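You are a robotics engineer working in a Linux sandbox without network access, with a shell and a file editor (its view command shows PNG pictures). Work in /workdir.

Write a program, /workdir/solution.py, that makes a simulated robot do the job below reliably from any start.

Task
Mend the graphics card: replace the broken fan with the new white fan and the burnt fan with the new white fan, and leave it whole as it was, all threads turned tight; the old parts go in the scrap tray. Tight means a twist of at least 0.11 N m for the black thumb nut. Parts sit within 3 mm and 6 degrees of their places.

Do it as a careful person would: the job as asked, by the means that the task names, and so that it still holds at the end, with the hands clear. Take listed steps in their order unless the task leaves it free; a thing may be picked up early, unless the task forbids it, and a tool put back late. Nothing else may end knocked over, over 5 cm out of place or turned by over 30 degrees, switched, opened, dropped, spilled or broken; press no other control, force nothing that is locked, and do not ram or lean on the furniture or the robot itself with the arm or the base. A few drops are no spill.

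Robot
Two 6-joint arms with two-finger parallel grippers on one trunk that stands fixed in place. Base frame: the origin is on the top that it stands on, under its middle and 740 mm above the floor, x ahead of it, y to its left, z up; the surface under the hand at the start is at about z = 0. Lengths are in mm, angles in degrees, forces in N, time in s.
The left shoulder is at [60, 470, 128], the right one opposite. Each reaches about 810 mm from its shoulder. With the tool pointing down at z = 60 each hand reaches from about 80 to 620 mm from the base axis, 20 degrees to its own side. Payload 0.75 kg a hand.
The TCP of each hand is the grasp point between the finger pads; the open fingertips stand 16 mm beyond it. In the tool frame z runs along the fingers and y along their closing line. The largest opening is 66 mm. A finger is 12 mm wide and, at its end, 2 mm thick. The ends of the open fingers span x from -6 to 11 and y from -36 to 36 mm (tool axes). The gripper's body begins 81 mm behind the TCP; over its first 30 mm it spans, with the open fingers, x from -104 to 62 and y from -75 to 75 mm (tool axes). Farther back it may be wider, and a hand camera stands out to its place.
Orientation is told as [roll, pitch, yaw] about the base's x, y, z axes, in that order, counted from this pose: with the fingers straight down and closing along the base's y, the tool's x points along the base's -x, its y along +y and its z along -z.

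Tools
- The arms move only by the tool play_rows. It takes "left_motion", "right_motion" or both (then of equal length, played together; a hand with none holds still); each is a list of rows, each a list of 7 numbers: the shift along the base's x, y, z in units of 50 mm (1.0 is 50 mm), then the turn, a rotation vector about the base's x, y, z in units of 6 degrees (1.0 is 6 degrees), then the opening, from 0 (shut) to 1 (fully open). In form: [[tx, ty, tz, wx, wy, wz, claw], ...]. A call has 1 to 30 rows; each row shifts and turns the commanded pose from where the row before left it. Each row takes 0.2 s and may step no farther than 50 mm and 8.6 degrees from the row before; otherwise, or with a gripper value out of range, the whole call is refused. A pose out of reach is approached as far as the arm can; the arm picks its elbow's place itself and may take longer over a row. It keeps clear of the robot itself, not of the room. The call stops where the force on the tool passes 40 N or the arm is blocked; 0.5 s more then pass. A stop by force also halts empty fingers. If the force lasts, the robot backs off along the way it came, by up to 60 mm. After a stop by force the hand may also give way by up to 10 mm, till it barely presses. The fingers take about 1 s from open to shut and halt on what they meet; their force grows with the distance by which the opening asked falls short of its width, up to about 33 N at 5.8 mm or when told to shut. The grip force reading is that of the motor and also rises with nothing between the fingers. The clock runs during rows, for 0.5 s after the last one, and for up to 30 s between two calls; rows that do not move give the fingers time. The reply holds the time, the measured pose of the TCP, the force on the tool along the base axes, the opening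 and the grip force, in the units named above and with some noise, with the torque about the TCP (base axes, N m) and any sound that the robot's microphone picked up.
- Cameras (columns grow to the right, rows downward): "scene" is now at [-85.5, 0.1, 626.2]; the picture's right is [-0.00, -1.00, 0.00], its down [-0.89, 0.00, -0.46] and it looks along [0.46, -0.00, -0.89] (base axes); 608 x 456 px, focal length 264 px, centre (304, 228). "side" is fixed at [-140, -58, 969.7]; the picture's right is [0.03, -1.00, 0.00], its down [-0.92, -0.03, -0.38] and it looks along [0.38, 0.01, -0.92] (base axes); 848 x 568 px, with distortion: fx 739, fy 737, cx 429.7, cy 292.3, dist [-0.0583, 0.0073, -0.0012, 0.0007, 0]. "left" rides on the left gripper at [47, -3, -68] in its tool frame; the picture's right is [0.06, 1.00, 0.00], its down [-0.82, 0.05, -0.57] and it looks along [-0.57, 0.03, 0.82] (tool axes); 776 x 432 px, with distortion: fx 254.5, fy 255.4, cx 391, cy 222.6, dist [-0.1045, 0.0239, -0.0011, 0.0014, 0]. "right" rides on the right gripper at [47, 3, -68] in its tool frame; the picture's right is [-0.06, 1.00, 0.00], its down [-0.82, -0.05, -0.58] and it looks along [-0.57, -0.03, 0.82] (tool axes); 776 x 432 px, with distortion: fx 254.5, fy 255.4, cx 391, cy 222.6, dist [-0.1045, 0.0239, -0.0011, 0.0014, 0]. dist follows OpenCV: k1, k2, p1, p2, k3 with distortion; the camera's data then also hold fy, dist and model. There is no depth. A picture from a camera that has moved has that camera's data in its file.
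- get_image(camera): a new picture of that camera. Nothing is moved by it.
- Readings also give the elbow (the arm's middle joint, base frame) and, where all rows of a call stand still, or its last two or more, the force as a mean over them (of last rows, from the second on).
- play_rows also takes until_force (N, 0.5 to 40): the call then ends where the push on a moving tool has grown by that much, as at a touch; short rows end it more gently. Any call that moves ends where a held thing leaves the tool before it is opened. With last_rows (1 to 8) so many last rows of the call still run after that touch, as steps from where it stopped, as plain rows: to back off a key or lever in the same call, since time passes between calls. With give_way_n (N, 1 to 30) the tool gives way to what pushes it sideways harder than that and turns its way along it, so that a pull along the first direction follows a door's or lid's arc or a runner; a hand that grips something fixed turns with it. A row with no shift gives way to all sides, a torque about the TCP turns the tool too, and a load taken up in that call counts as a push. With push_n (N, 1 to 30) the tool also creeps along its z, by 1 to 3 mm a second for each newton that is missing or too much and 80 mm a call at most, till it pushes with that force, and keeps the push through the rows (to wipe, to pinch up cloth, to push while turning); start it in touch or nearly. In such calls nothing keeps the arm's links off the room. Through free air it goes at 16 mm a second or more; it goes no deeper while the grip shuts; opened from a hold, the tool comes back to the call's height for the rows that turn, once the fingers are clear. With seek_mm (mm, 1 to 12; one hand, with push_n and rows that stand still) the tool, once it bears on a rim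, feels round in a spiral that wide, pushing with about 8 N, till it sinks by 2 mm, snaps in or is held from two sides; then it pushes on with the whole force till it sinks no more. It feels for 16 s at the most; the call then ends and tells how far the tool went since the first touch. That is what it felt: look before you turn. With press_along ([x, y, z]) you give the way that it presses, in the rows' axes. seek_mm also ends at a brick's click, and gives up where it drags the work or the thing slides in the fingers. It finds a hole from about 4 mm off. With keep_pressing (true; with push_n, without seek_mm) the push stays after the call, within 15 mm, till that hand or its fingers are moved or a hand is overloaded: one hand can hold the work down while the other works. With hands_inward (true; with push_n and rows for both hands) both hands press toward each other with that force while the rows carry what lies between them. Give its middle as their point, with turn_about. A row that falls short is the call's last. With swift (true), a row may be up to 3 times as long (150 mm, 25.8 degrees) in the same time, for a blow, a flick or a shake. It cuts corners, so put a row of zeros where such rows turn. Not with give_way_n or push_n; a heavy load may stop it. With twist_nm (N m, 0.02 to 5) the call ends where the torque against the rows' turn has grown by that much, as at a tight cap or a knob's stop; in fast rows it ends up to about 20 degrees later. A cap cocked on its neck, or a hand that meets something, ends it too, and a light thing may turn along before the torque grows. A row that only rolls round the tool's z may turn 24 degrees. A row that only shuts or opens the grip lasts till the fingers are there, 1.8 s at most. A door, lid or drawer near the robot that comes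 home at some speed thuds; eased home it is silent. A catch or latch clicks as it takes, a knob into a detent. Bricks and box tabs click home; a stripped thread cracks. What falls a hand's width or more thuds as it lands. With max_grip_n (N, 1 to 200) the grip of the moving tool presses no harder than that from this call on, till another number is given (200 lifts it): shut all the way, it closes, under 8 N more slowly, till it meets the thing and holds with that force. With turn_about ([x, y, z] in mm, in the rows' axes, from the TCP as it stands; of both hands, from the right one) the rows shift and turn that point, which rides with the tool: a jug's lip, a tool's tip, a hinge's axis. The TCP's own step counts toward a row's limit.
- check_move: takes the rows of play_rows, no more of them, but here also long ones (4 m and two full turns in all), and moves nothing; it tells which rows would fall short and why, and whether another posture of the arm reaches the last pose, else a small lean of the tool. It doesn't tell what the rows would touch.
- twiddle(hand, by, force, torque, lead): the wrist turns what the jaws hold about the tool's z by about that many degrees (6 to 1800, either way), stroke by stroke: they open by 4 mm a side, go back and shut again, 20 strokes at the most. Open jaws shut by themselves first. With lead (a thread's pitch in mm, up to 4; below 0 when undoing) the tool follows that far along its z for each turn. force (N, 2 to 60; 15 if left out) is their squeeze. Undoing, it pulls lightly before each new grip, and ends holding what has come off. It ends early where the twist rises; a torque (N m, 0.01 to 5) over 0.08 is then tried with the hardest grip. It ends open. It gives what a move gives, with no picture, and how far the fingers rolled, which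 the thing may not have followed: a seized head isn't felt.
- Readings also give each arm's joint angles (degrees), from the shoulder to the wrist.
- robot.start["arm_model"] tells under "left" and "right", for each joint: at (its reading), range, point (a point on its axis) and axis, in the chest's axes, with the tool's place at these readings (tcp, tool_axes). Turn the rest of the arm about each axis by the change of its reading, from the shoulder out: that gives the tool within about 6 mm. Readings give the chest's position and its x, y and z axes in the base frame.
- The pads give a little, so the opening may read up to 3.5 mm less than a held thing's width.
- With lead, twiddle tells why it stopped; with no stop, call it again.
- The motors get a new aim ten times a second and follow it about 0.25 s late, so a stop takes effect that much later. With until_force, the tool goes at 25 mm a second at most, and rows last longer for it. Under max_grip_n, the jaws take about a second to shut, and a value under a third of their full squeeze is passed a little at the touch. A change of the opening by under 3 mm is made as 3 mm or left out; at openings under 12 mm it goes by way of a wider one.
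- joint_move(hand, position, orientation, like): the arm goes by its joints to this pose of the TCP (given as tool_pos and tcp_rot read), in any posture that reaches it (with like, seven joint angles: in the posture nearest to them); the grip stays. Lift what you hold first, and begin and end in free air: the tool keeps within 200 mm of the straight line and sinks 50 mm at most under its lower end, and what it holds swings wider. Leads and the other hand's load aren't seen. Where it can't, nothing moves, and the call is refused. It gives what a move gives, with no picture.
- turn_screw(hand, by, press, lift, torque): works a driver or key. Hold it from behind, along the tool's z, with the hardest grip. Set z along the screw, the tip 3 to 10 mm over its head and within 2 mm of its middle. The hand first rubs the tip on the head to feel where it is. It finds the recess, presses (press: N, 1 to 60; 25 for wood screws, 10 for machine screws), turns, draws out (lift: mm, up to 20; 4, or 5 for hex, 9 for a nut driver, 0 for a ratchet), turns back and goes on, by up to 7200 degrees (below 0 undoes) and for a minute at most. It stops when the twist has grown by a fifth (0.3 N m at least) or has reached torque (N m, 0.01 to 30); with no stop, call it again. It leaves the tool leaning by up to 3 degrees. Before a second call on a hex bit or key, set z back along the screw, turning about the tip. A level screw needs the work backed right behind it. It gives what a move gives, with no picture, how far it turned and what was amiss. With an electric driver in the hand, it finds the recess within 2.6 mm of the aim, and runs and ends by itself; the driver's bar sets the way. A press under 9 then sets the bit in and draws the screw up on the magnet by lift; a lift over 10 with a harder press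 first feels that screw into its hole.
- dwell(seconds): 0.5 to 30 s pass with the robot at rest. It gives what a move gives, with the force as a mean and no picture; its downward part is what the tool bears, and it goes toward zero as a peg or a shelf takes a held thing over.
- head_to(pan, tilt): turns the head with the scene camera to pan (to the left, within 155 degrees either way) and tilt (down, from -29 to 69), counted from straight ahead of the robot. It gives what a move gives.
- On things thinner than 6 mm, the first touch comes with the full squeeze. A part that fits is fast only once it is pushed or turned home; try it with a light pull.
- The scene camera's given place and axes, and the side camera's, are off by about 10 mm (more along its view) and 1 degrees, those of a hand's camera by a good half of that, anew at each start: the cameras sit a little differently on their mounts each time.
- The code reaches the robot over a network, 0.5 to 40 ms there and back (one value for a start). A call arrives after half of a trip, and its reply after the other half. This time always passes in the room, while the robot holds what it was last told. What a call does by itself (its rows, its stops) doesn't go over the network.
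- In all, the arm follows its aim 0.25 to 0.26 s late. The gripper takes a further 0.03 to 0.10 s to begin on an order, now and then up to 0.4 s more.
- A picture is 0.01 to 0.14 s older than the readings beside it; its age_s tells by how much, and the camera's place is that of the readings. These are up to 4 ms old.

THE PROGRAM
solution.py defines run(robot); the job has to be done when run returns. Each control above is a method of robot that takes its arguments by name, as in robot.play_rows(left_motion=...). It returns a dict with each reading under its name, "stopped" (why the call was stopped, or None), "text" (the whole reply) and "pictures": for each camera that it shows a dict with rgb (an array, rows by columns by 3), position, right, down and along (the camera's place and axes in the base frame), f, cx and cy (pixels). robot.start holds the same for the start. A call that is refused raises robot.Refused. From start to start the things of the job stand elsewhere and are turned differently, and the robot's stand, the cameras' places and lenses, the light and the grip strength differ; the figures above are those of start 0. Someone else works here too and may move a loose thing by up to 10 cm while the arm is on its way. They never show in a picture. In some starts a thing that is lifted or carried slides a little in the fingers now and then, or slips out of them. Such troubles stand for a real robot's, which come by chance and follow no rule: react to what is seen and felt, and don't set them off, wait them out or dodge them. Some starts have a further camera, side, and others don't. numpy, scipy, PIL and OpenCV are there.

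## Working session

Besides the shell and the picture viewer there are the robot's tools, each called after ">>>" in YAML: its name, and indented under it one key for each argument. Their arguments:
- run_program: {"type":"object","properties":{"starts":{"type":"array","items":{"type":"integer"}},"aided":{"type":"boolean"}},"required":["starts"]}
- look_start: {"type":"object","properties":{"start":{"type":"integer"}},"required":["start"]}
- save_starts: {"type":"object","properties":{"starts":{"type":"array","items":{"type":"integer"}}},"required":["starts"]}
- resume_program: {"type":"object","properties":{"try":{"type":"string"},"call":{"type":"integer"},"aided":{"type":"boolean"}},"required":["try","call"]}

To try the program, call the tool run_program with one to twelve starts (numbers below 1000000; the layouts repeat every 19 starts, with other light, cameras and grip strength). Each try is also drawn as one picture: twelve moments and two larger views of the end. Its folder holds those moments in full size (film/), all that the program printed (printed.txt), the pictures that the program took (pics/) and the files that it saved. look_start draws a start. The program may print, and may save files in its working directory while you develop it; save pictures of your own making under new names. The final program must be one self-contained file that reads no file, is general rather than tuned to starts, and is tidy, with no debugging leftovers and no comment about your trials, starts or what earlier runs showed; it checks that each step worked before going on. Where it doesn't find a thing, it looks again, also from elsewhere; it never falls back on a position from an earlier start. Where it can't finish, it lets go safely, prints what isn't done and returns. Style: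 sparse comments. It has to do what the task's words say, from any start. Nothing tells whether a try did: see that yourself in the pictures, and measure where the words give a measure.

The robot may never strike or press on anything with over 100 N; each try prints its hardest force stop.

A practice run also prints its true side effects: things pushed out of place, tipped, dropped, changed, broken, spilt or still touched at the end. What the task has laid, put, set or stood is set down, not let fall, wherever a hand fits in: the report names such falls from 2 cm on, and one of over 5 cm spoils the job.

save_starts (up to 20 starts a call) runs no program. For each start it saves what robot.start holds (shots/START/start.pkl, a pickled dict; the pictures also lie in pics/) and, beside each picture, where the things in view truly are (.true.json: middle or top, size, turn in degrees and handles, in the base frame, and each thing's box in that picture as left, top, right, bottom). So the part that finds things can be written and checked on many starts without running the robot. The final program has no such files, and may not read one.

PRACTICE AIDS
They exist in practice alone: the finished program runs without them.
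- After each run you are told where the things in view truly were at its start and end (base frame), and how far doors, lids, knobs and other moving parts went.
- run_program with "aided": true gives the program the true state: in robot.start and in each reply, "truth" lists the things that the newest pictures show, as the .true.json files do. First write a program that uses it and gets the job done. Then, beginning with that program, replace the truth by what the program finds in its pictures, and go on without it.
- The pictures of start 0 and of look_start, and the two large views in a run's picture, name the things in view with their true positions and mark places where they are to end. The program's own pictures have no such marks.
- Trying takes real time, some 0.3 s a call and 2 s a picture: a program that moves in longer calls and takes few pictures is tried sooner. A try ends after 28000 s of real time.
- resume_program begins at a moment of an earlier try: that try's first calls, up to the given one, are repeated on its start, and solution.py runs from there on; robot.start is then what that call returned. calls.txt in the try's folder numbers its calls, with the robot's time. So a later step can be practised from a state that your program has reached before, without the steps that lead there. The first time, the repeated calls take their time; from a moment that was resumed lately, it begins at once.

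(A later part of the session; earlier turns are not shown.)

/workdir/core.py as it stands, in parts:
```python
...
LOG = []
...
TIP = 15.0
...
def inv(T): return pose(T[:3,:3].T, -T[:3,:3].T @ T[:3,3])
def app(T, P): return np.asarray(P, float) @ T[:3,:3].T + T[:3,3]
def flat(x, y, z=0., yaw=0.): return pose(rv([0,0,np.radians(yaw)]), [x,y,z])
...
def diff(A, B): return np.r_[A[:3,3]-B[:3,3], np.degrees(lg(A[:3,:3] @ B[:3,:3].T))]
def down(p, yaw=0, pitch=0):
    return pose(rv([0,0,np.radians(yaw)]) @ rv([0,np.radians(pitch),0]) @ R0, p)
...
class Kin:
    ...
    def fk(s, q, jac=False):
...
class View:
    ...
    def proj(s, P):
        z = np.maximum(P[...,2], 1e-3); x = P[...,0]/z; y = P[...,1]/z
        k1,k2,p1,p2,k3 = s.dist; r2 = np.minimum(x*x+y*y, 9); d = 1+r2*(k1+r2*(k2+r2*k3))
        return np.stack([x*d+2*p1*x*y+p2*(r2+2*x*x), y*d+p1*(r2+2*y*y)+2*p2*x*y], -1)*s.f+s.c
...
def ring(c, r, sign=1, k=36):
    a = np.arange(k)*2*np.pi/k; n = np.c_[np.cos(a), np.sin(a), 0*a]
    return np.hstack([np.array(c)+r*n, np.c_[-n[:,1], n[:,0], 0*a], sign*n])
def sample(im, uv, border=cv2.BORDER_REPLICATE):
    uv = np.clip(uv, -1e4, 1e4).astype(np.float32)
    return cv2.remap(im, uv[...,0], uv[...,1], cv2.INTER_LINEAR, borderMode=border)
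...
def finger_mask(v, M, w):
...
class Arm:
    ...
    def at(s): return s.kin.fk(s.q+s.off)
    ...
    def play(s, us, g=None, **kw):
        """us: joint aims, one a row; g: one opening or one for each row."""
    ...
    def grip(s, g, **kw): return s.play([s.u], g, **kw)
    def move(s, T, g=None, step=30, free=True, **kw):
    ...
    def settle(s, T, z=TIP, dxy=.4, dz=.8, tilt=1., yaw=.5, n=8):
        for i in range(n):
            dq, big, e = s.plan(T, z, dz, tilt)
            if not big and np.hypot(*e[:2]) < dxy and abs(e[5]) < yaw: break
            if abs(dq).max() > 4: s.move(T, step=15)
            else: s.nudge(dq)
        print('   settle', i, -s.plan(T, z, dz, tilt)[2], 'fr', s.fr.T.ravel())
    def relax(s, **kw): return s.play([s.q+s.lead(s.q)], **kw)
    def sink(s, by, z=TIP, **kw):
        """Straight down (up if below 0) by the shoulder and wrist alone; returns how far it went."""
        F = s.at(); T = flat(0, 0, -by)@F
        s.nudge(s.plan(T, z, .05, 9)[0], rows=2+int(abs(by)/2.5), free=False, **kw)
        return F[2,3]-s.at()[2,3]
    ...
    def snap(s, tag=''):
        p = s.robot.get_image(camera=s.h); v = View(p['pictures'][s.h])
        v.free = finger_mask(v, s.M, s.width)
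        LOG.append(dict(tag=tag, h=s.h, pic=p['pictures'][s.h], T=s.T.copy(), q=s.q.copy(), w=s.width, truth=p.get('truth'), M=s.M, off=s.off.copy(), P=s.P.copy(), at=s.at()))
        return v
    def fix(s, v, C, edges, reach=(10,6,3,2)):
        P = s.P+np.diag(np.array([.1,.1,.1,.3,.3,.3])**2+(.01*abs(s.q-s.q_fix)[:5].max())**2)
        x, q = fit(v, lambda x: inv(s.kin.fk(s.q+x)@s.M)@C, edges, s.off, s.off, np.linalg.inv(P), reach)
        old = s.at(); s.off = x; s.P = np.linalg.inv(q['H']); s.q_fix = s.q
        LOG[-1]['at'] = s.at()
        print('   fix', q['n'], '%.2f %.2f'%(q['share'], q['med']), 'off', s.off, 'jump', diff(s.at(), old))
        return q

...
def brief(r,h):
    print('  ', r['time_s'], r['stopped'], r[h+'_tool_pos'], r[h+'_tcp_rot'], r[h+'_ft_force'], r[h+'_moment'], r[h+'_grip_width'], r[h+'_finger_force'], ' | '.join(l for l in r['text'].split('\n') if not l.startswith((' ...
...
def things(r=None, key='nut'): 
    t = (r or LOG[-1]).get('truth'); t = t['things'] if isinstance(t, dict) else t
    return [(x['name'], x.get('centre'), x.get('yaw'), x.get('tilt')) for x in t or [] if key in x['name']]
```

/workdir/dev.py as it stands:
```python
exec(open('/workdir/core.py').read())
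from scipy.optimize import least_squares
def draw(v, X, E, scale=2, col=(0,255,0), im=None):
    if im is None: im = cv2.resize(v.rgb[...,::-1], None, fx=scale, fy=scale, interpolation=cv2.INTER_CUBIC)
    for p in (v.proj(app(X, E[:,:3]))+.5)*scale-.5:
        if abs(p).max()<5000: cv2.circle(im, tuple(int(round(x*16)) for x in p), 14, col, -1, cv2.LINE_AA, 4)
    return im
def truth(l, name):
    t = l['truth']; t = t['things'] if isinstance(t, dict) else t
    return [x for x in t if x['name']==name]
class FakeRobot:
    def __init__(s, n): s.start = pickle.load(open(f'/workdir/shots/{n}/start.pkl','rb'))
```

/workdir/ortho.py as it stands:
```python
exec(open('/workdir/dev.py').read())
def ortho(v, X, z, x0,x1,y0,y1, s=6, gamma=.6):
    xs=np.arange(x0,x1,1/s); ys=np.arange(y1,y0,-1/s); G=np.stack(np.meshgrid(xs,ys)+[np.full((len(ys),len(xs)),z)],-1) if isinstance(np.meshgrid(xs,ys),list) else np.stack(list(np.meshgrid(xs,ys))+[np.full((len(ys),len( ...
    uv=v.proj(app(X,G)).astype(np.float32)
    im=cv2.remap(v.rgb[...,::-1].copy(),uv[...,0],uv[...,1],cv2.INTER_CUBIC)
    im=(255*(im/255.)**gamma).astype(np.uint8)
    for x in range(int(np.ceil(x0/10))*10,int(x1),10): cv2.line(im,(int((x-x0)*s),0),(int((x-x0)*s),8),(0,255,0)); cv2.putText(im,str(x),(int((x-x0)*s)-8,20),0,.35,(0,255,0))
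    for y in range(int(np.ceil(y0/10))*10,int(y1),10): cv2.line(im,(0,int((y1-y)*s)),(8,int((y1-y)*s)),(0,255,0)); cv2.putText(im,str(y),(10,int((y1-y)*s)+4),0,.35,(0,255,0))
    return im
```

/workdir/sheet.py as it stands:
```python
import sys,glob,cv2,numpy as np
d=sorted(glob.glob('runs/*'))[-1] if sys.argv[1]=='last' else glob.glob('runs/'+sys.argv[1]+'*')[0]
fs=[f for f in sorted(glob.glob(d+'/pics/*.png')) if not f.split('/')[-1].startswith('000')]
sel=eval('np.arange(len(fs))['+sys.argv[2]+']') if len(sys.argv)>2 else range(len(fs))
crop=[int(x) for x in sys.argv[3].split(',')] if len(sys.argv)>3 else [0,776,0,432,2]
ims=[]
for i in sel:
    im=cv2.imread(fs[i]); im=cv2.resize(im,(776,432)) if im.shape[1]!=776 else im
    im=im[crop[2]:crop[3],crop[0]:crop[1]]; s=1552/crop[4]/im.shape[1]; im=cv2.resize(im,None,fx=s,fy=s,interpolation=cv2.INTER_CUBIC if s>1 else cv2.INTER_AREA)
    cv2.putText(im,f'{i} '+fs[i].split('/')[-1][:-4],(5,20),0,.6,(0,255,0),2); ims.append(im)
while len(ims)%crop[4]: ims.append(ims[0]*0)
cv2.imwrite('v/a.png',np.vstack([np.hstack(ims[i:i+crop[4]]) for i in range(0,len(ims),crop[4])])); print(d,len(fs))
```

View /workdir/v/a.png

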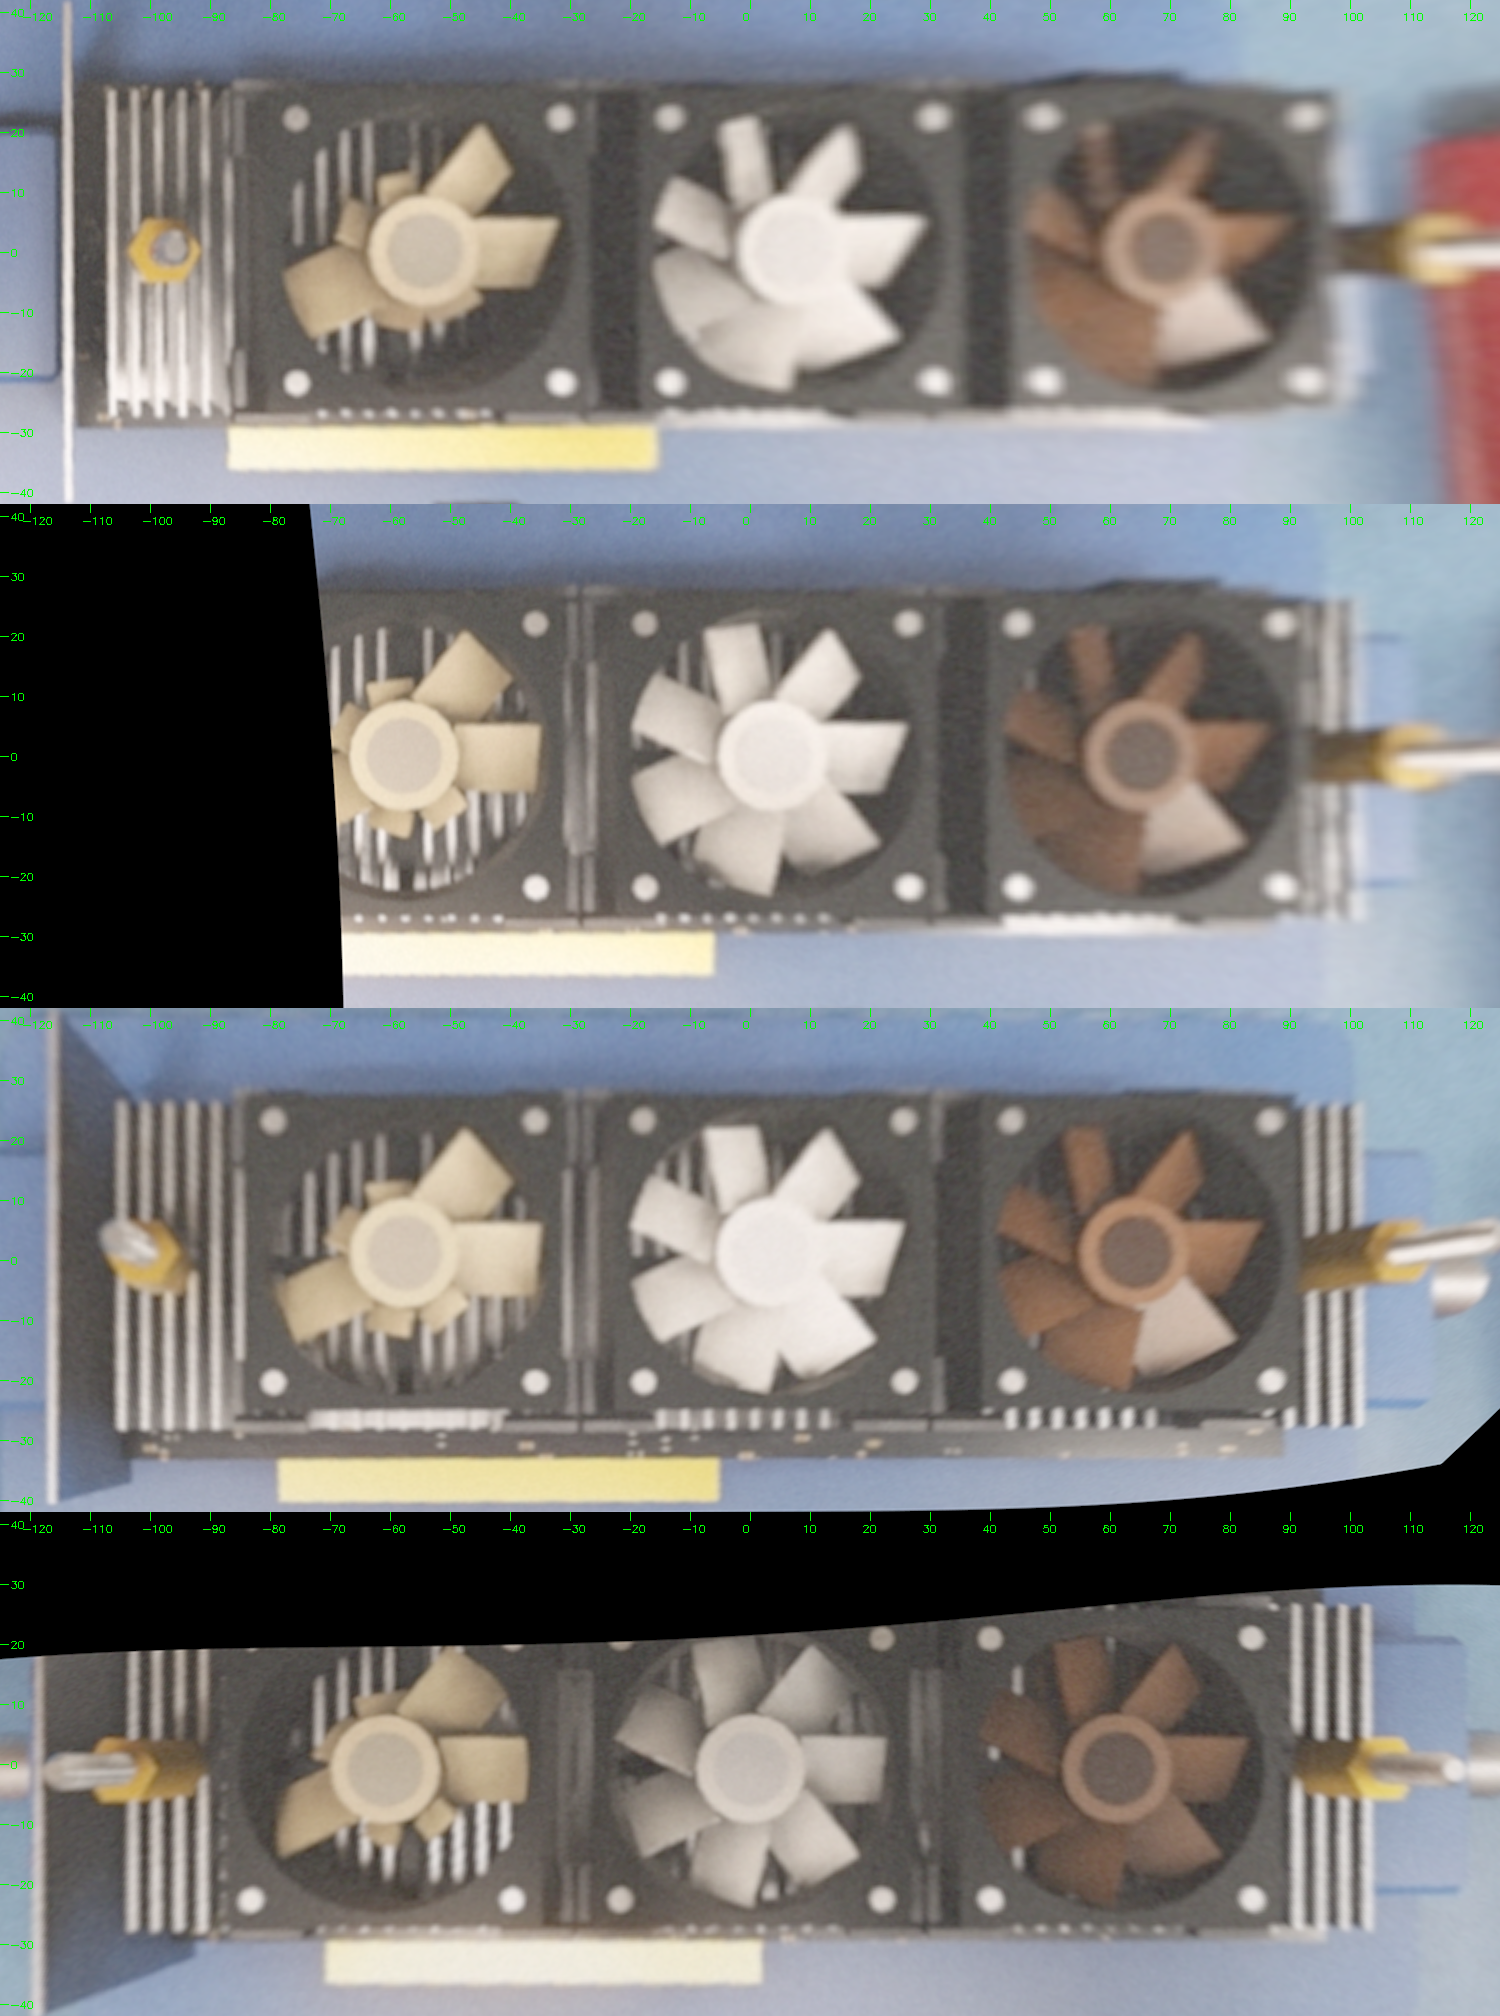

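```bash
cd /workdir && cat > t2.py <<'E'
exec(open('/workdir/ortho.py').read())
L=pickle.load(open('/workdir/runs/010_start0/log.pkl','rb'))
C=flat(241,-37,0,-85); kin=Kin(FakeRobot(0).start,'left')
idx=list(range(19,29)); Vs={}; obs=[]
D=np.array([[fx+sx*20.5,sy*20.5,60] for fx in (-58,0,58) for sx in (-1,1) for sy in (-1,1)])
for i in idx:
    l=L[i]; v=View(l['pic']); v.free=finger_mask(v,l['M'],l['w']); Vs[i]=v; X=inv(l['at']@l['M'])@C
    g=v.im.mean(2)
    for k,P in enumerate(D):
        c=P.copy()
        if sample(v.free,v.proj(app(X,c))[None,None],cv2.BORDER_CONSTANT)[0,0]<1: continue
        for it in range(5):
            a=np.arange(-3.4,3.41,.2); G=np.stack(list(np.meshgrid(a,a))+[np.zeros((len(a),len(a)))],-1)
            im=sample(g,v.proj(app(X,G+c))); w=np.clip(im-(im.max()+np.median(im[0]))/2,0,None)*(np.hypot(G[...,0],G[...,1])<3.4)
            c=c+(G*w[...,None]).sum((0,1))/w.sum()
        obs.append((i,k,v.proj(app(X,c)),np.sqrt((w>0).sum()*.04/np.pi)))
print(np.mean([o[3] for o in obs]))
def cams(x): return {i:inv(kin.fk(L[i]['q']+x[8+6*n:14+6*n])@L[i]['M'])@C for n,i in enumerate(idx)}
def pts(x): return np.array([[fx+x[2+2*f]+sx*x[0],x[3+2*f]+sy*x[0],60+x[1]] for f,fx in enumerate((-58,0,58)) for sx in (-1,1) for sy in (-1,1)])
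def res(x):
    X=cams(x); P=pts(x)
    r=[Vs[i].proj(app(X[i],P[k]))-uv for i,k,uv,_ in obs]
    return np.r_[np.concatenate(r), np.concatenate([(x[8+6*n:14+6*n]-L[i]['off'])*.5 for n,i in enumerate(idx)]), x[2:8]*[.5,.5,10,10,.5,.5], x[1]*1]
x0=np.r_[20.5,np.zeros(7),np.concatenate([L[i]['off'] for i in idx])]
s=least_squares(res,x0,loss='soft_l1',f_scale=.3); print(s.x[:8], np.median(abs(s.fun[:2*len(obs)])))
for n,i in enumerate(idx): print(i, s.x[8+6*n:14+6*n], diff(inv(C)@kin.fk(L[i]['q']+s.x[8+6*n:14+6*n]),inv(C)@L[i]['at']))
pickle.dump(cams(s.x),open('cams10.pkl','wb'))
E
python t2.py
```

```text
1.8617664073149247
[20.48  0.1   0.06  0.02  0.    0.   -0.03 -0.02] 0.04703352258420068
19 [ 0.34  0.1  -0.18  0.36 -1.04 -0.07] [-0.48 -0.1   0.12  0.09 -0.05 -0.11]
20 [ 0.31  0.17 -0.29  0.39 -0.95 -0.07] [-0.31  0.08  0.21  0.05 -0.01 -0.09]
21 [ 0.25  0.14 -0.24  0.45 -0.93 -0.03] [-0.52  0.38  0.31 -0.02  0.01  0.02]
22 [ 0.32  0.15 -0.21  0.41 -1.07 -0.14] [-0.24 -0.04 -0.08  0.04 -0.06 -0.16]
23 [ 0.27  0.05 -0.06  0.46 -1.12 -0.11] [-0.49  0.16  0.2  -0.01 -0.09 -0.08]
24 [ 0.42  0.24 -0.43  0.25 -0.83 -0.01] [-0.04 -0.24  0.31  0.16  0.09 -0.18]
25 [ 0.32 -0.08  0.18  0.37 -1.43 -0.08] [-0.58 -0.05 -0.09  0.15 -0.25 -0.11]
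26 [ 0.35  0.3  -0.5   0.27 -0.81 -0.11] [ 0.06  0.3   0.21  0.15  0.07 -0.19]
27 [ 0.26  0.07 -0.02  0.41 -1.16 -0.  ] [-0.39  0.48 -0.15  0.04 -0.05  0.04]
28 [ 0.34  0.29 -0.5   0.25 -0.83 -0.03] [ 0.06  0.45  0.2   0.17  0.04 -0.07]
```

```bash
cd /workdir && cat >> core.py <<'E'
def keep(*arms):
    for x in arms: LOG.append(dict(tag='state',h=x.h,st={k:v for k,v in x.__dict__.items() if k not in('robot','kin')}))
def restore(robot, run, n=0):
    class F: start = pickle.load(open(f'/workdir/shots/{n}/start.pkl','rb'))
    out = {}
    for l in pickle.load(open(f'/workdir/runs/{run}/log.pkl','rb')):
        if l['tag']=='state':
            a = Arm(F, l['h']); a.__dict__.update(l['st']); a.robot = robot; out[l['h']] = a
    return out['left'], out['right']
def dots(x=0, z=0): return np.vstack([ring([x+a,b,z], 1.95, 1, 10) for a in (-20.5,20.5) for b in (-20.5,20.5)])
def dot_edges(v, xs, z=60):
    E = np.vstack([dots(x, z) for x in xs]); ch = v.im.mean(2)
    return lambda X: [(ch, E, 6)]
E
cp core.py solution.py && cat >> solution.py <<'E'
def main(robot):
    C=flat(241,-37,0,-85); Ci=inv(C)
    a,b=restore(robot,'010_start0')
    a.move(C@down([-58,0,200])); a.move(C@down([-58,0,100]),g=.95)
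    v=a.snap('f'); a.fix(v,C,dot_edges(v,(-58,0,58)),(4,3,2))
    G=C@down([-58,0,51.5+TIP])
    a.settle(flat(0,0,14)@G,dz=1.5); a.sink(14); a.settle(G)
    v=a.snap('f'); a.fix(v,C,dot_edges(v,(-58,0,58)),(3,2))
    a.grip(0); brief(a.r,'left'); G=a.at(); print(Ci@G); v=a.snap('gripped')
    for k in range(4):
        print(a.sink(-4*(k+1)), things(a.r,'broken')); brief(a.r,'left')
        if (Ci@a.at())[2,3]>80: break
    v=a.snap('lift')
    a.move(C@down([-58,0,110]),step=10); a.snap('lift2')
    for X,Y,z,yaw in ((-10,0,100,0),(-20,20,100,0),(-58,50,100,90),(-80,55,95,90),(-58,-50,100,-90),(-30,-30,95,-90)):
        a.move(C@down([X,Y,z+20],yaw)); a.move(C@down([X,Y,z],yaw)); a.snap('seat')
    a.move(flat(0,0,40)@G); a.settle(flat(0,0,10)@G); v=a.snap('hover')
    for dx,dy in ((0,0),(.6,0),(1.2,0),(2,0),(3,0),(0,.6),(0,1.2),(0,2),(0,3),(0,0)):
        a.settle(C@flat(dx,dy,8)@Ci@G,dxy=.25,n=10); p0=(Ci@a.at())[:3,3]-(Ci@G)[:3,3]
        a.sink(11); p1=(Ci@a.at())[:3,3]-(Ci@G)[:3,3]; brief(a.r,'left')
        a.sink(8); p2=(Ci@a.at())[:3,3]-(Ci@G)[:3,3]; brief(a.r,'left')
        print('TRY',dx,dy,p0,p1,p2,things(a.r,'broken'))
        a.sink(-12)
    a.snap('end'); keep(a,b)
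E
```

```text
(no output)
```

>>> resume_program:
  try: "010_start0"
  call: 252
  aided: true

```text
start 0: the program ran to its end; ended at 515 s after 164 calls; force stops 0; side effects: vga broken is still touched; picture: runs/011_start0/film.png
truly, at the start (base frame, mm): clamped graphics card middle [241.0, -37.0, 36.0], turned -85.0 degrees; white fan middle [219.0, 310.0, 10.0], turned -85.0 degrees; white fan middle [241.0, -37.0, 54.0], turned -85.0 degrees; white fan middle [239.0, 243.0, 10.0], turned -173.0 degrees; red shroud middle [241.0, -37.0, 59.0], turned -85.0 degrees; black thumb nut middle [232.0, 62.0, 72.0], turned -85.0 degrees; black thumb nut middle [250.0, -135.0, 72.0], turned -85.0 degrees; broken fan middle [236.0, 21.0, 54.0], turned -85.0 degrees; burnt fan middle [246.0, -95.0, 54.0], turned -85.0 degrees; vga scrap top [248.0, -337.0, 4.0], turned -79.0 degrees; graphics card leaflet middle [475.0, -76.0, 133.0], turned -89.0 degrees; scrap tray middle [248.0, -337.0, 14.0], turned -79.0 degrees; spares tray middle [223.0, 268.0, 6.0], turned -85.0 degrees
truly, at the end (base frame, mm): clamped graphics card middle [241.0, -37.0, 36.0], turned -85.0 degrees; white fan middle [219.0, 310.0, 10.0], turned -85.0 degrees; white fan middle [241.0, -37.0, 54.0], turned -85.0 degrees; white fan middle [239.0, 243.0, 10.0], turned -173.0 degrees; red shroud middle [124.0, 170.0, 5.0], turned -90.0 degrees; black thumb nut middle [343.0, 232.0, 9.0], turned 6.0 degrees; black thumb nut middle [112.0, -214.0, 9.0], turned 21.0 degrees; broken fan middle [237.0, 18.0, 72.0], turned -85.0 degrees; burnt fan middle [246.0, -95.0, 54.0], turned -85.0 degrees; vga scrap top [248.0, -337.0, 4.0], turned -79.0 degrees;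 scrap tray middle [248.0, -337.0, 14.0], turned -79.0 degrees; graphics card leaflet middle [475.0, -76.0, 133.0], turned -89.0 degrees; spares tray middle [223.0, 268.0, 6.0], turned -85.0 degrees; yellow cloth middle [293.0, -687.0, 18.0], its own corners [[178.0, -702.0, 2.0], [280.0, -682.0, 1.0], [345.0, -609.0, 6.0], [255.0, -739.0, 2.0]], 22% lying open
e [238.5, 22.4, 70.4] [0.1, 1.2, -84.6] [-1.5, 6.5, 9.4] [-0.04, 0.21, -0.05] 48.8 32.7 
   450.2 None [238.8, 20.8, 70.3] [0.1, 0.9, -84.5] [0.2, 1.7, 10.4] [-0.03, 0.19, -0.06] 48.8 32.8 
TRY 3 0 [ 2.9  -0.08  8.37] [ 3.48 -0.33  4.25] [ 5.1  -0.18  4.17] [('broken fan', [236.0, 15.0, 58.0], -85.0, 2)]
   settle 6 [-0.01 -0.07 -0.29 -0.07 -0.4  -0.02] fr [-0.02 -0.01  0.17 -0.07 -0.23  0.13  0.33  0.73  0.38  0.09  0.07  0.36]
   459.3 None [238.8, 25.9, 69.6] [0.2, 2.2, -84.4] [-2.4, 7.8, 9.4] [-0.2, 0.03, -0.05] 48.8 32.7 
   460.8 None [238.7, 25.9, 69.6] [0.1, 2.2, -84.4] [-2.9, 8.3, 8.7] [-0.19, 0.01, -0.09] 48.8 32.6 
TRY 0 0.6 [0.04 0.48 7.71] [0.02 0.28 3.39] [0.01 0.19 3.39] [('broken fan', [236.0, 21.0, 57.0], -85.0, 0)]
   settle 9 [ 0.47  0.71 -0.69  0.06 -0.69 -0.13] fr [-0.02 -0.01  0.17 -0.2  -0.19  0.08  0.33  0.73  0.38  0.09  0.07  0.36]
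   473.7 None [240.0, 25.9, 71.0] [0.6, 2.2, -84.7] [-3.6, 8.4, 10.2] [0.25, -0.21, 0.08] 48.8 32.6 
   475.2 None [240.0, 25.7, 70.8] [0.7, 2.2, -84.7] [-0.1, -1.2, 12.6] [0.45, -0.18, 0.09] 48.8 33.1 
TRY 0 1.2 [-0.66  1.55  7.31] [0.13 1.47 4.79] [0.33 1.45 4.59] [('broken fan', [237.0, 20.0, 59.0], -85.0, 1)]
   settle 9 [ 0.37  0.56  0.43 -0.2  -1.11  0.06] fr [-0.24  0.02  0.07 -0.11 -0.09 -0.24  0.33  0.73  0.39  0.1   0.07  0.37]
   488.1 None [240.7, 26.4, 70.6] [1.0, 1.9, -84.4] [-2.9, 3.7, 7.8] [0.33, -0.15, 0.12] 48.8 32.8 
   489.6 None [241.0, 26.1, 70.6] [1.0, 1.9, -84.4] [-2.4, 4.0, 9.3] [0.35, -0.16, 0.12] 48.8 32.8 
TRY 0 2 [-0.61  2.14  8.43] [-0.3   2.21  4.41] [0.03 2.48 4.41] [('broken fan', [238.0, 21.0, 59.0], -85.0, 1)]
   settle 9 [ 0.64  0.35 -0.45 -0.67 -0.37 -0.11] fr [-0.24  0.1   0.07 -0.18 -0.21 -0.03  0.33  0.74  0.39  0.1   0.06  0.36]
   502.5 None [242.1, 26.0, 71.2] [0.2, 1.3, -84.7] [-2.4, 3.9, 9.1] [0.36, -0.14, 0.11] 48.8 32.8 
   504.1 None [242.3, 25.7, 71.2] [0.3, 1.2, -84.7] [-1.5, 2.9, 9.6] [0.38, -0.13, 0.07] 48.8 32.1 
TRY 0 3 [-0.47  3.58  7.55] [0.23 3.62 5.05] [0.55 3.79 5.06] [('broken fan', [240.0, 20.0, 59.0], -85.0, 1)]
   settle 4 [ 0.08  0.18 -0.66 -0.47 -0.34 -0.01] fr [-0.24  0.08  0.07 -0.2  -0.43 -0.02  0.33  0.74  0.39  0.1   0.07  0.36]
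   511.3 None [239.3, 24.1, 70.9] [0.3, 1.3, -84.7] [-1.2, 7.4, 8.4] [-0.28, 0.11, -0.11] 48.8 32.8 
   512.8 None [239.7, 22.8, 70.7] [0.4, 0.9, -84.7] [-0.7, 2.6, 9.2] [-0.1, 0.21, -0.08] 48.8 32.6 
TRY 0 0 [-0.3   0.02  7.34] [1.86 0.62 4.75] [3.19 0.9  4.57] [('broken fan', [237.0, 17.0, 59.0], -85.0, 1)]
```

```bash
cd /workdir && cut -c1-140 runs/011_start0/printed.txt | head -42; python sheet.py last '[2,4,5,6,7,8,9,11]' 188,588,0,300,4
```

```text
   fix 120 1.00 0.18 off [ 0.33  0.15 -0.32  0.4  -0.88 -0.04] jump [-0.16  0.36  0.52  0.01 -0.03 -0.07]
   settle 7 [-0.28  0.61 -0.18 -0.   -0.13 -0.16] fr [-0.02 -0.15 -0.07 -0.07  0.11  0.24  0.33  0.7   0.41  0.07  0.08  0.35]
   settle 7 [ 0.77  0.16 -0.07  0.98  0.06  0.15] fr [-0.02 -0.15 -0.07 -0.09 -0.11  0.19  0.33  0.7   0.41  0.08  0.08  0.36]
   fix 117 0.97 0.25 off [ 0.34  0.13 -0.27  0.36 -0.82 -0.11] jump [-0.14  0.39 -0.11  0.1  -0.   -0.1 ]
   355.6 None [238.5, 25.9, 66.2] [0.0, 2.0, -84.7] [-1.5, 2.0, 0.0] [0.06, -0.02, 0.07] 48.8 33.0 
[[ -1.     0.    -0.02 -57.77]
 [  0.     1.    -0.     0.23]
 [  0.02  -0.    -1.    66.32]
 [  0.     0.     0.     1.  ]]
-2.5164965542400353 [('broken fan', [236.0, 21.0, 57.0], -85.0, 0)]
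   356.8 None [238.5, 26.3, 68.7] [0.1, 1.8, -84.7] [1.3, -3.5, -2.2] [-0.1, -0.01, 0.05] 48.8 33.6 
-7.447023348425176 [('broken fan', [237.0, 20.0, 64.0], -85.0, 1)]
   358.4 None [239.3, 26.0, 76.1] [0.4, 1.2, -84.7] [1.1, -4.7, -1.9] [-0.07, 0.02, -0.04] 48.8 33.0 
-9.238576246869115 [('broken fan', [236.0, 21.0, 73.0], -85.0, 1)]
   360.1 None [238.4, 27.1, 85.3] [0.5, 0.8, -84.7] [1.0, -2.7, -3.3] [-0.04, -0.03, 0.02] 48.8 33.5 
   settle 7 [ 0.28  0.29  0.02 -0.07 -0.4   0.08] fr [-0.02 -0.17  0.17 -0.02 -0.15  0.13  0.33  0.71  0.38  0.08  0.07  0.36]
   settle 9 [ 0.26  0.21  0.21  0.03 -0.29  0.08] fr [-0.02 -0.14  0.17  0.01 -0.08  0.13  0.33  0.71  0.38  0.08  0.07  0.36]
   404.1 None [238.5, 25.8, 66.3] [0.1, 2.6, -84.6] [-2.1, 7.1, 3.8] [-0.11, 0.01, 0.01] 48.8 33.2 
   405.7 None [238.5, 25.7, 66.2] [0.0, 2.6, -84.6] [-4.3, 9.4, 9.6] [-0.24, -0.19, -0.02] 48.8 33.2 
TRY 0 0 [-0.19  0.2   8.21] [ 0.09 -0.03  0.06] [ 0.19 -0.03 -0.04] [('broken fan', [236.0, 20.0, 54.0], -85.0, 0)]
   settle 6 [ 0.21 -0.04 -0.18 -0.17 -0.31  0.09] fr [-0.02 -0.12  0.17  0.01  0.02  0.13  0.33  0.71  0.38  0.08  0.07  0.36]
   414.8 None [238.8, 25.5, 70.1] [0.1, 2.1, -84.6] [-1.4, 5.7, 8.8] [-0.09, 0.14, -0.09] 48.8 32.6 
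   416.3 None [238.6, 25.7, 66.4] [0.0, 2.6, -84.7] [-3.9, 6.4, 8.2] [-0.04, -0.11, 0.09] 48.8 32.9 
TRY 0.6 0 [0.61 0.12 7.82] [0.42 0.25 3.9 ] [0.2  0.07 0.16] [('broken fan', [236.0, 20.0, 54.0], -85.0, 0)]
   settle 8 [ 0.01 -0.2   0.73 -0.39 -0.13  0.09] fr [-0.02 -0.15  0.17 -0.04 -0.18  0.13  0.33  0.72  0.38  0.08  0.07  0.36]
   427.3 None [238.5, 23.4, 70.8] [0.0, 1.7, -84.6] [-1.3, 3.1, 8.7] [-0.18, -0.15, 0.01] 48.8 32.4 
   428.9 None [238.8, 22.6, 70.7] [0.0, 1.4, -84.6] [-0.7, 3.3, 10.7] [-0.16, 0.12, -0.02] 48.8 32.7 
TRY 1.2 0 [ 1.29 -0.03  8.73] [ 2.48 -0.24  4.62] [ 3.31 -0.01  4.54] [('broken fan', [236.0, 17.0, 59.0], -85.0, 1)]
   settle 9 [-0.54  0.7   0.43 -0.38 -0.23 -0.01] fr [-0.02 -0.14  0.17  0.05 -0.19  0.13  0.33  0.72  0.38  0.09  0.07  0.36]
   441.7 None [238.5, 23.8, 70.7] [0.1, 1.5, -84.6] [0.1, 2.9, 8.5] [-0.03, 0.18, -0.02] 48.8 33.0 
   443.3 None [239.1, 22.2, 70.4] [0.2, 1.2, -84.6] [-1.4, 5.2, 6.1] [-0.06, 0.13, -0.01] 48.8 33.1 
TRY 2 0 [ 1.15 -0.53  8.43] [ 2.09 -0.2   4.54] [3.73 0.25 4.25] [('broken fan', [236.0, 16.0, 59.0], -85.0, 1)]
   settle 2 [-0.01 -0.16  0.37 -0.98 -0.28  0.09] fr [-0.02 -0.03  0.17  0.03 -0.11  0.13  0.33  0.73  0.38  0.09  0.07  0.36]
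   448.6 None [238.5, 22.4, 70.4] [0.1, 1.2, -84.6] [-1.5, 6.5, 9.4] [-0.04, 0.21, -0.05] 48.8 32.7 
   450.2 None [238.8, 20.8, 70.3] [0.1, 0.9, -84.5] [0.2, 1.7, 10.4] [-0.03, 0.19, -0.06] 48.8 32.8 
TRY 3 0 [ 2.9  -0.08  8.37] [ 3.48 -0.33  4.25] [ 5.1  -0.18  4.17] [('broken fan', [236.0, 15.0, 58.0], -85.0, 2)]
   settle 6 [-0.01 -0.07 -0.29 -0.07 -0.4  -0.02] fr [-0.02 -0.01  0.17 -0.07 -0.23  0.13  0.33  0.73  0.38  0.09  0.07  0.36]
   459.3 None [238.8, 25.9, 69.6] [0.2, 2.2, -84.4] [-2.4, 7.8, 9.4] [-0.2, 0.03, -0.05] 48.8 32.7 
   460.8 None [238.7, 25.9, 69.6] [0.1, 2.2, -84.4] [-2.9, 8.3, 8.7] [-0.19, 0.01, -0.09] 48.8 32.6 
TRY 0 0.6 [0.04 0.48 7.71] [0.02 0.28 3.39] [0.01 0.19 3.39] [('broken fan', [236.0, 21.0, 57.0], -85.0, 0)]
   settle 9 [ 0.47  0.71 -0.69  0.06 -0.69 -0.13] fr [-0.02 -0.01  0.17 -0.2  -0.19  0.08  0.33  0.73  0.38  0.09  0.07  0.36]
   473.7 None [240.0, 25.9, 71.0] [0.6, 2.2, -84.7] [-3.6, 8.4, 10.2] [0.25, -0.21, 0.08] 48.8 32.6 
runs/011_start0 13
```

View /workdir/v/a.png

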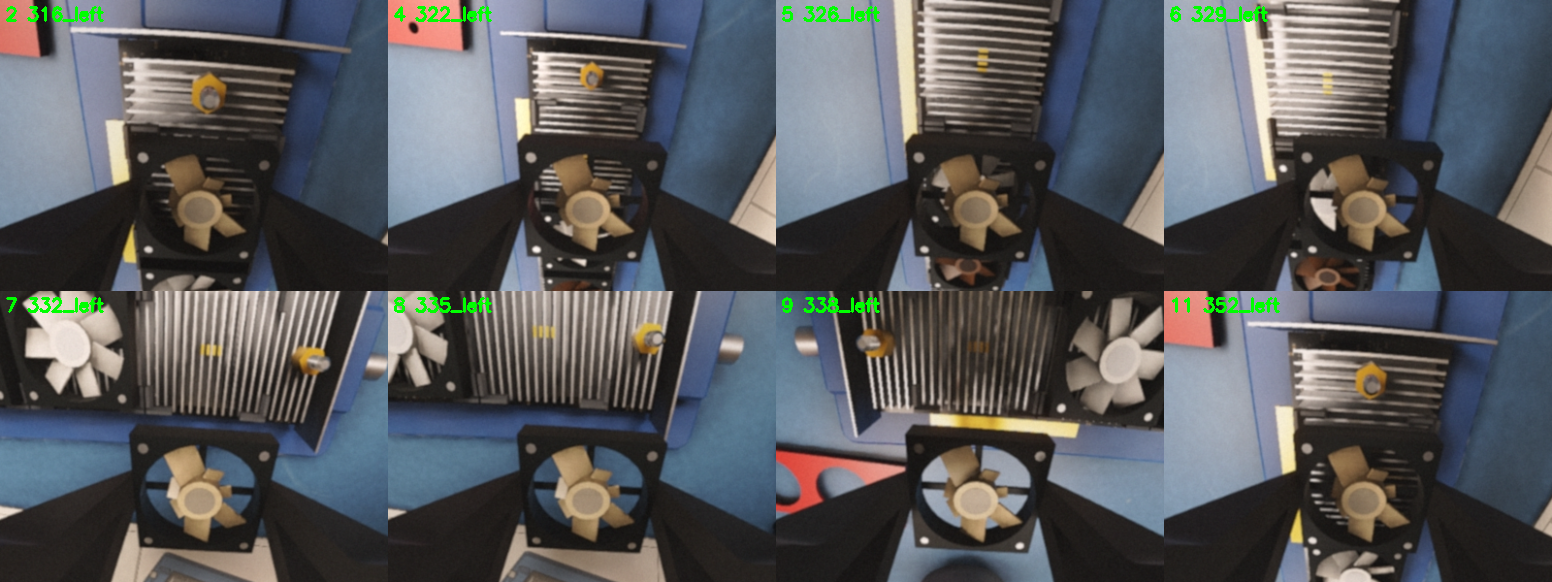

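```bash
cd /workdir && python - <<'E'
exec(open('/workdir/dev.py').read())
L=pickle.load(open('/workdir/runs/008_start0/log.pkl','rb'))
kin=Kin(FakeRobot(0).start,'left')
E=[];T=[]
for tag,u,q,f,m,p in L:
    F,J=kin.fk(q,True); Jr=J.copy(); Jr[:3]*=180/np.pi/1000
    T.append(-Jr.T@np.r_[f,m]); E.append(u-q)
E=np.array(E);T=np.array(T)
for j in range(6):
    p=np.polyfit(E[:,j],T[:,j],1); print(j,p,np.std(T[:,j]-np.polyval(p,E[:,j])),E[:,j].std(), E[:,j].mean())
print(np.round(E[200:230,3:].T,3))
E
cp core.py solution.py && cat >> solution.py <<'E'
def main(robot):
    C=flat(241,-37,0,-85); Ci=inv(C)
    a,b=restore(robot,'011_start0')
    a.move(C@down([-58,0,100])); a.relax()
    u=a.u.copy()
    def go(tag,u,n=1):
        a.play([u]*n); LOG.append(dict(tag=tag,u=u.copy(),q=a.q.copy(),f=a.r['left_ft_force'],m=a.r['left_moment'],j=a.r['left_joint angles']))
    for j in (3,4):
        for d in [1]*12+[-1]*24+[1]*12:
            u[j]+=d*.04; go(('ramp',j),u)
    rng=np.random.default_rng(0); u0=u.copy()
    for k in range(60):
        u[3:5]=u0[3:5]+rng.uniform(-1,1,2)*.35; go(('rand',0),u,2)
    for k in range(30):
        u[3:5]=u0[3:5]+rng.uniform(-1,1,2)*.35; go(('rand2',0),u,2); go(('rand3',0),u,5)
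E
```

```text
0 [ 0.48 -0.06] 0.23679906879008075 0.24730579637488936 0.12056022284935713
1 [0.63 0.44] 0.5102389159114982 0.5000530411590907 -0.9831693037043191
2 [3.07 2.22] 0.836297805983957 0.26337796310070616 -0.6883714571260989
3 [-0.16  0.02] 0.11503900820356651 0.07221939807859365 0.01650541746617004
4 [0.82 0.1 ] 0.7328849297557927 0.20654385180051982 0.07291222223800159
5 [0.09 0.01] 0.04253103991037556 0.08821401698818497 0.02952568861046602
[[ 0.17  0.17  0.02  0.05  0.17  0.14  0.11  0.12  0.11  0.05 -0.01 -0.01  0.09  0.05  0.04  0.1   0.07  0.01 -0.09 -0.02 -0.03  0.15 -0.04  0.17  0.04  0.05 -0.02  0.04  0.01 -0.04]
 [ 0.26 -0.02  0.08 -0.06 -0.04  0.01  0.06  0.24  0.2  -0.07  0.01  0.29  0.3   0.42  0.26  0.52  0.51  0.52  0.14  0.19 -0.02  0.    0.56 -0.06  0.04  0.13  0.2   0.36  0.09  0.02]
 [-0.13 -0.04 -0.1  -0.11 -0.04 -0.06 -0.02 -0.05 -0.09 -0.06 -0.03 -0.03 -0.06 -0.02 -0.01 -0.03 -0.03  0.01  0.07  0.06  0.03  0.1   0.08  0.02  0.05  0.03  0.07  0.03  0.02  0.12]]
```

>>> resume_program:
  try: "011_start0"
  call: 415
  aided: true

```text
start 0: the program ran to its end; ended at 718 s after 218 calls; force stops 0; side effects: vga broken is still touched; picture: runs/012_start0/film.png
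truly, at the start (base frame, mm): clamped graphics card middle [241.0, -37.0, 36.0], turned -85.0 degrees; white fan middle [219.0, 310.0, 10.0], turned -85.0 degrees; white fan middle [241.0, -37.0, 54.0], turned -85.0 degrees; white fan middle [239.0, 243.0, 10.0], turned -173.0 degrees; red shroud middle [241.0, -37.0, 59.0], turned -85.0 degrees; black thumb nut middle [232.0, 62.0, 72.0], turned -85.0 degrees; black thumb nut middle [250.0, -135.0, 72.0], turned -85.0 degrees; broken fan middle [236.0, 21.0, 54.0], turned -85.0 degrees; burnt fan middle [246.0, -95.0, 54.0], turned -85.0 degrees; vga scrap top [248.0, -337.0, 4.0], turned -79.0 degrees; graphics card leaflet middle [475.0, -76.0, 133.0], turned -89.0 degrees; scrap tray middle [248.0, -337.0, 14.0], turned -79.0 degrees; spares tray middle [223.0, 268.0, 6.0], turned -85.0 degrees
truly, at the end (base frame, mm): clamped graphics card middle [241.0, -37.0, 36.0], turned -85.0 degrees; white fan middle [219.0, 310.0, 10.0], turned -85.0 degrees; white fan middle [241.0, -37.0, 54.0], turned -85.0 degrees; white fan middle [239.0, 243.0, 10.0], turned -173.0 degrees; red shroud middle [124.0, 170.0, 5.0], turned -90.0 degrees; black thumb nut middle [343.0, 232.0, 9.0], turned 6.0 degrees; black thumb nut middle [112.0, -214.0, 9.0], turned 21.0 degrees; broken fan middle [233.0, 21.0, 91.0], turned -85.0 degrees; burnt fan middle [246.0, -95.0, 54.0], turned -85.0 degrees; vga scrap top [248.0, -337.0, 4.0], turned -79.0 degrees; scrap tray middle [248.0, -337.0, 14.0], turned -79.0 degrees; graphics card leaflet middle [475.0, -76.0, 133.0], turned -89.0 degrees; spares tray middle [223.0, 268.0, 6.0], turned -85.0 degrees; yellow cloth middle [293.0, -687.0, 18.0], its own corners [[178.0, -702.0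, 2.0], [280.0, -682.0, 1.0], [345.0, -609.0, 6.0], [255.0, -739.0, 2.0]], 22% lying open
```

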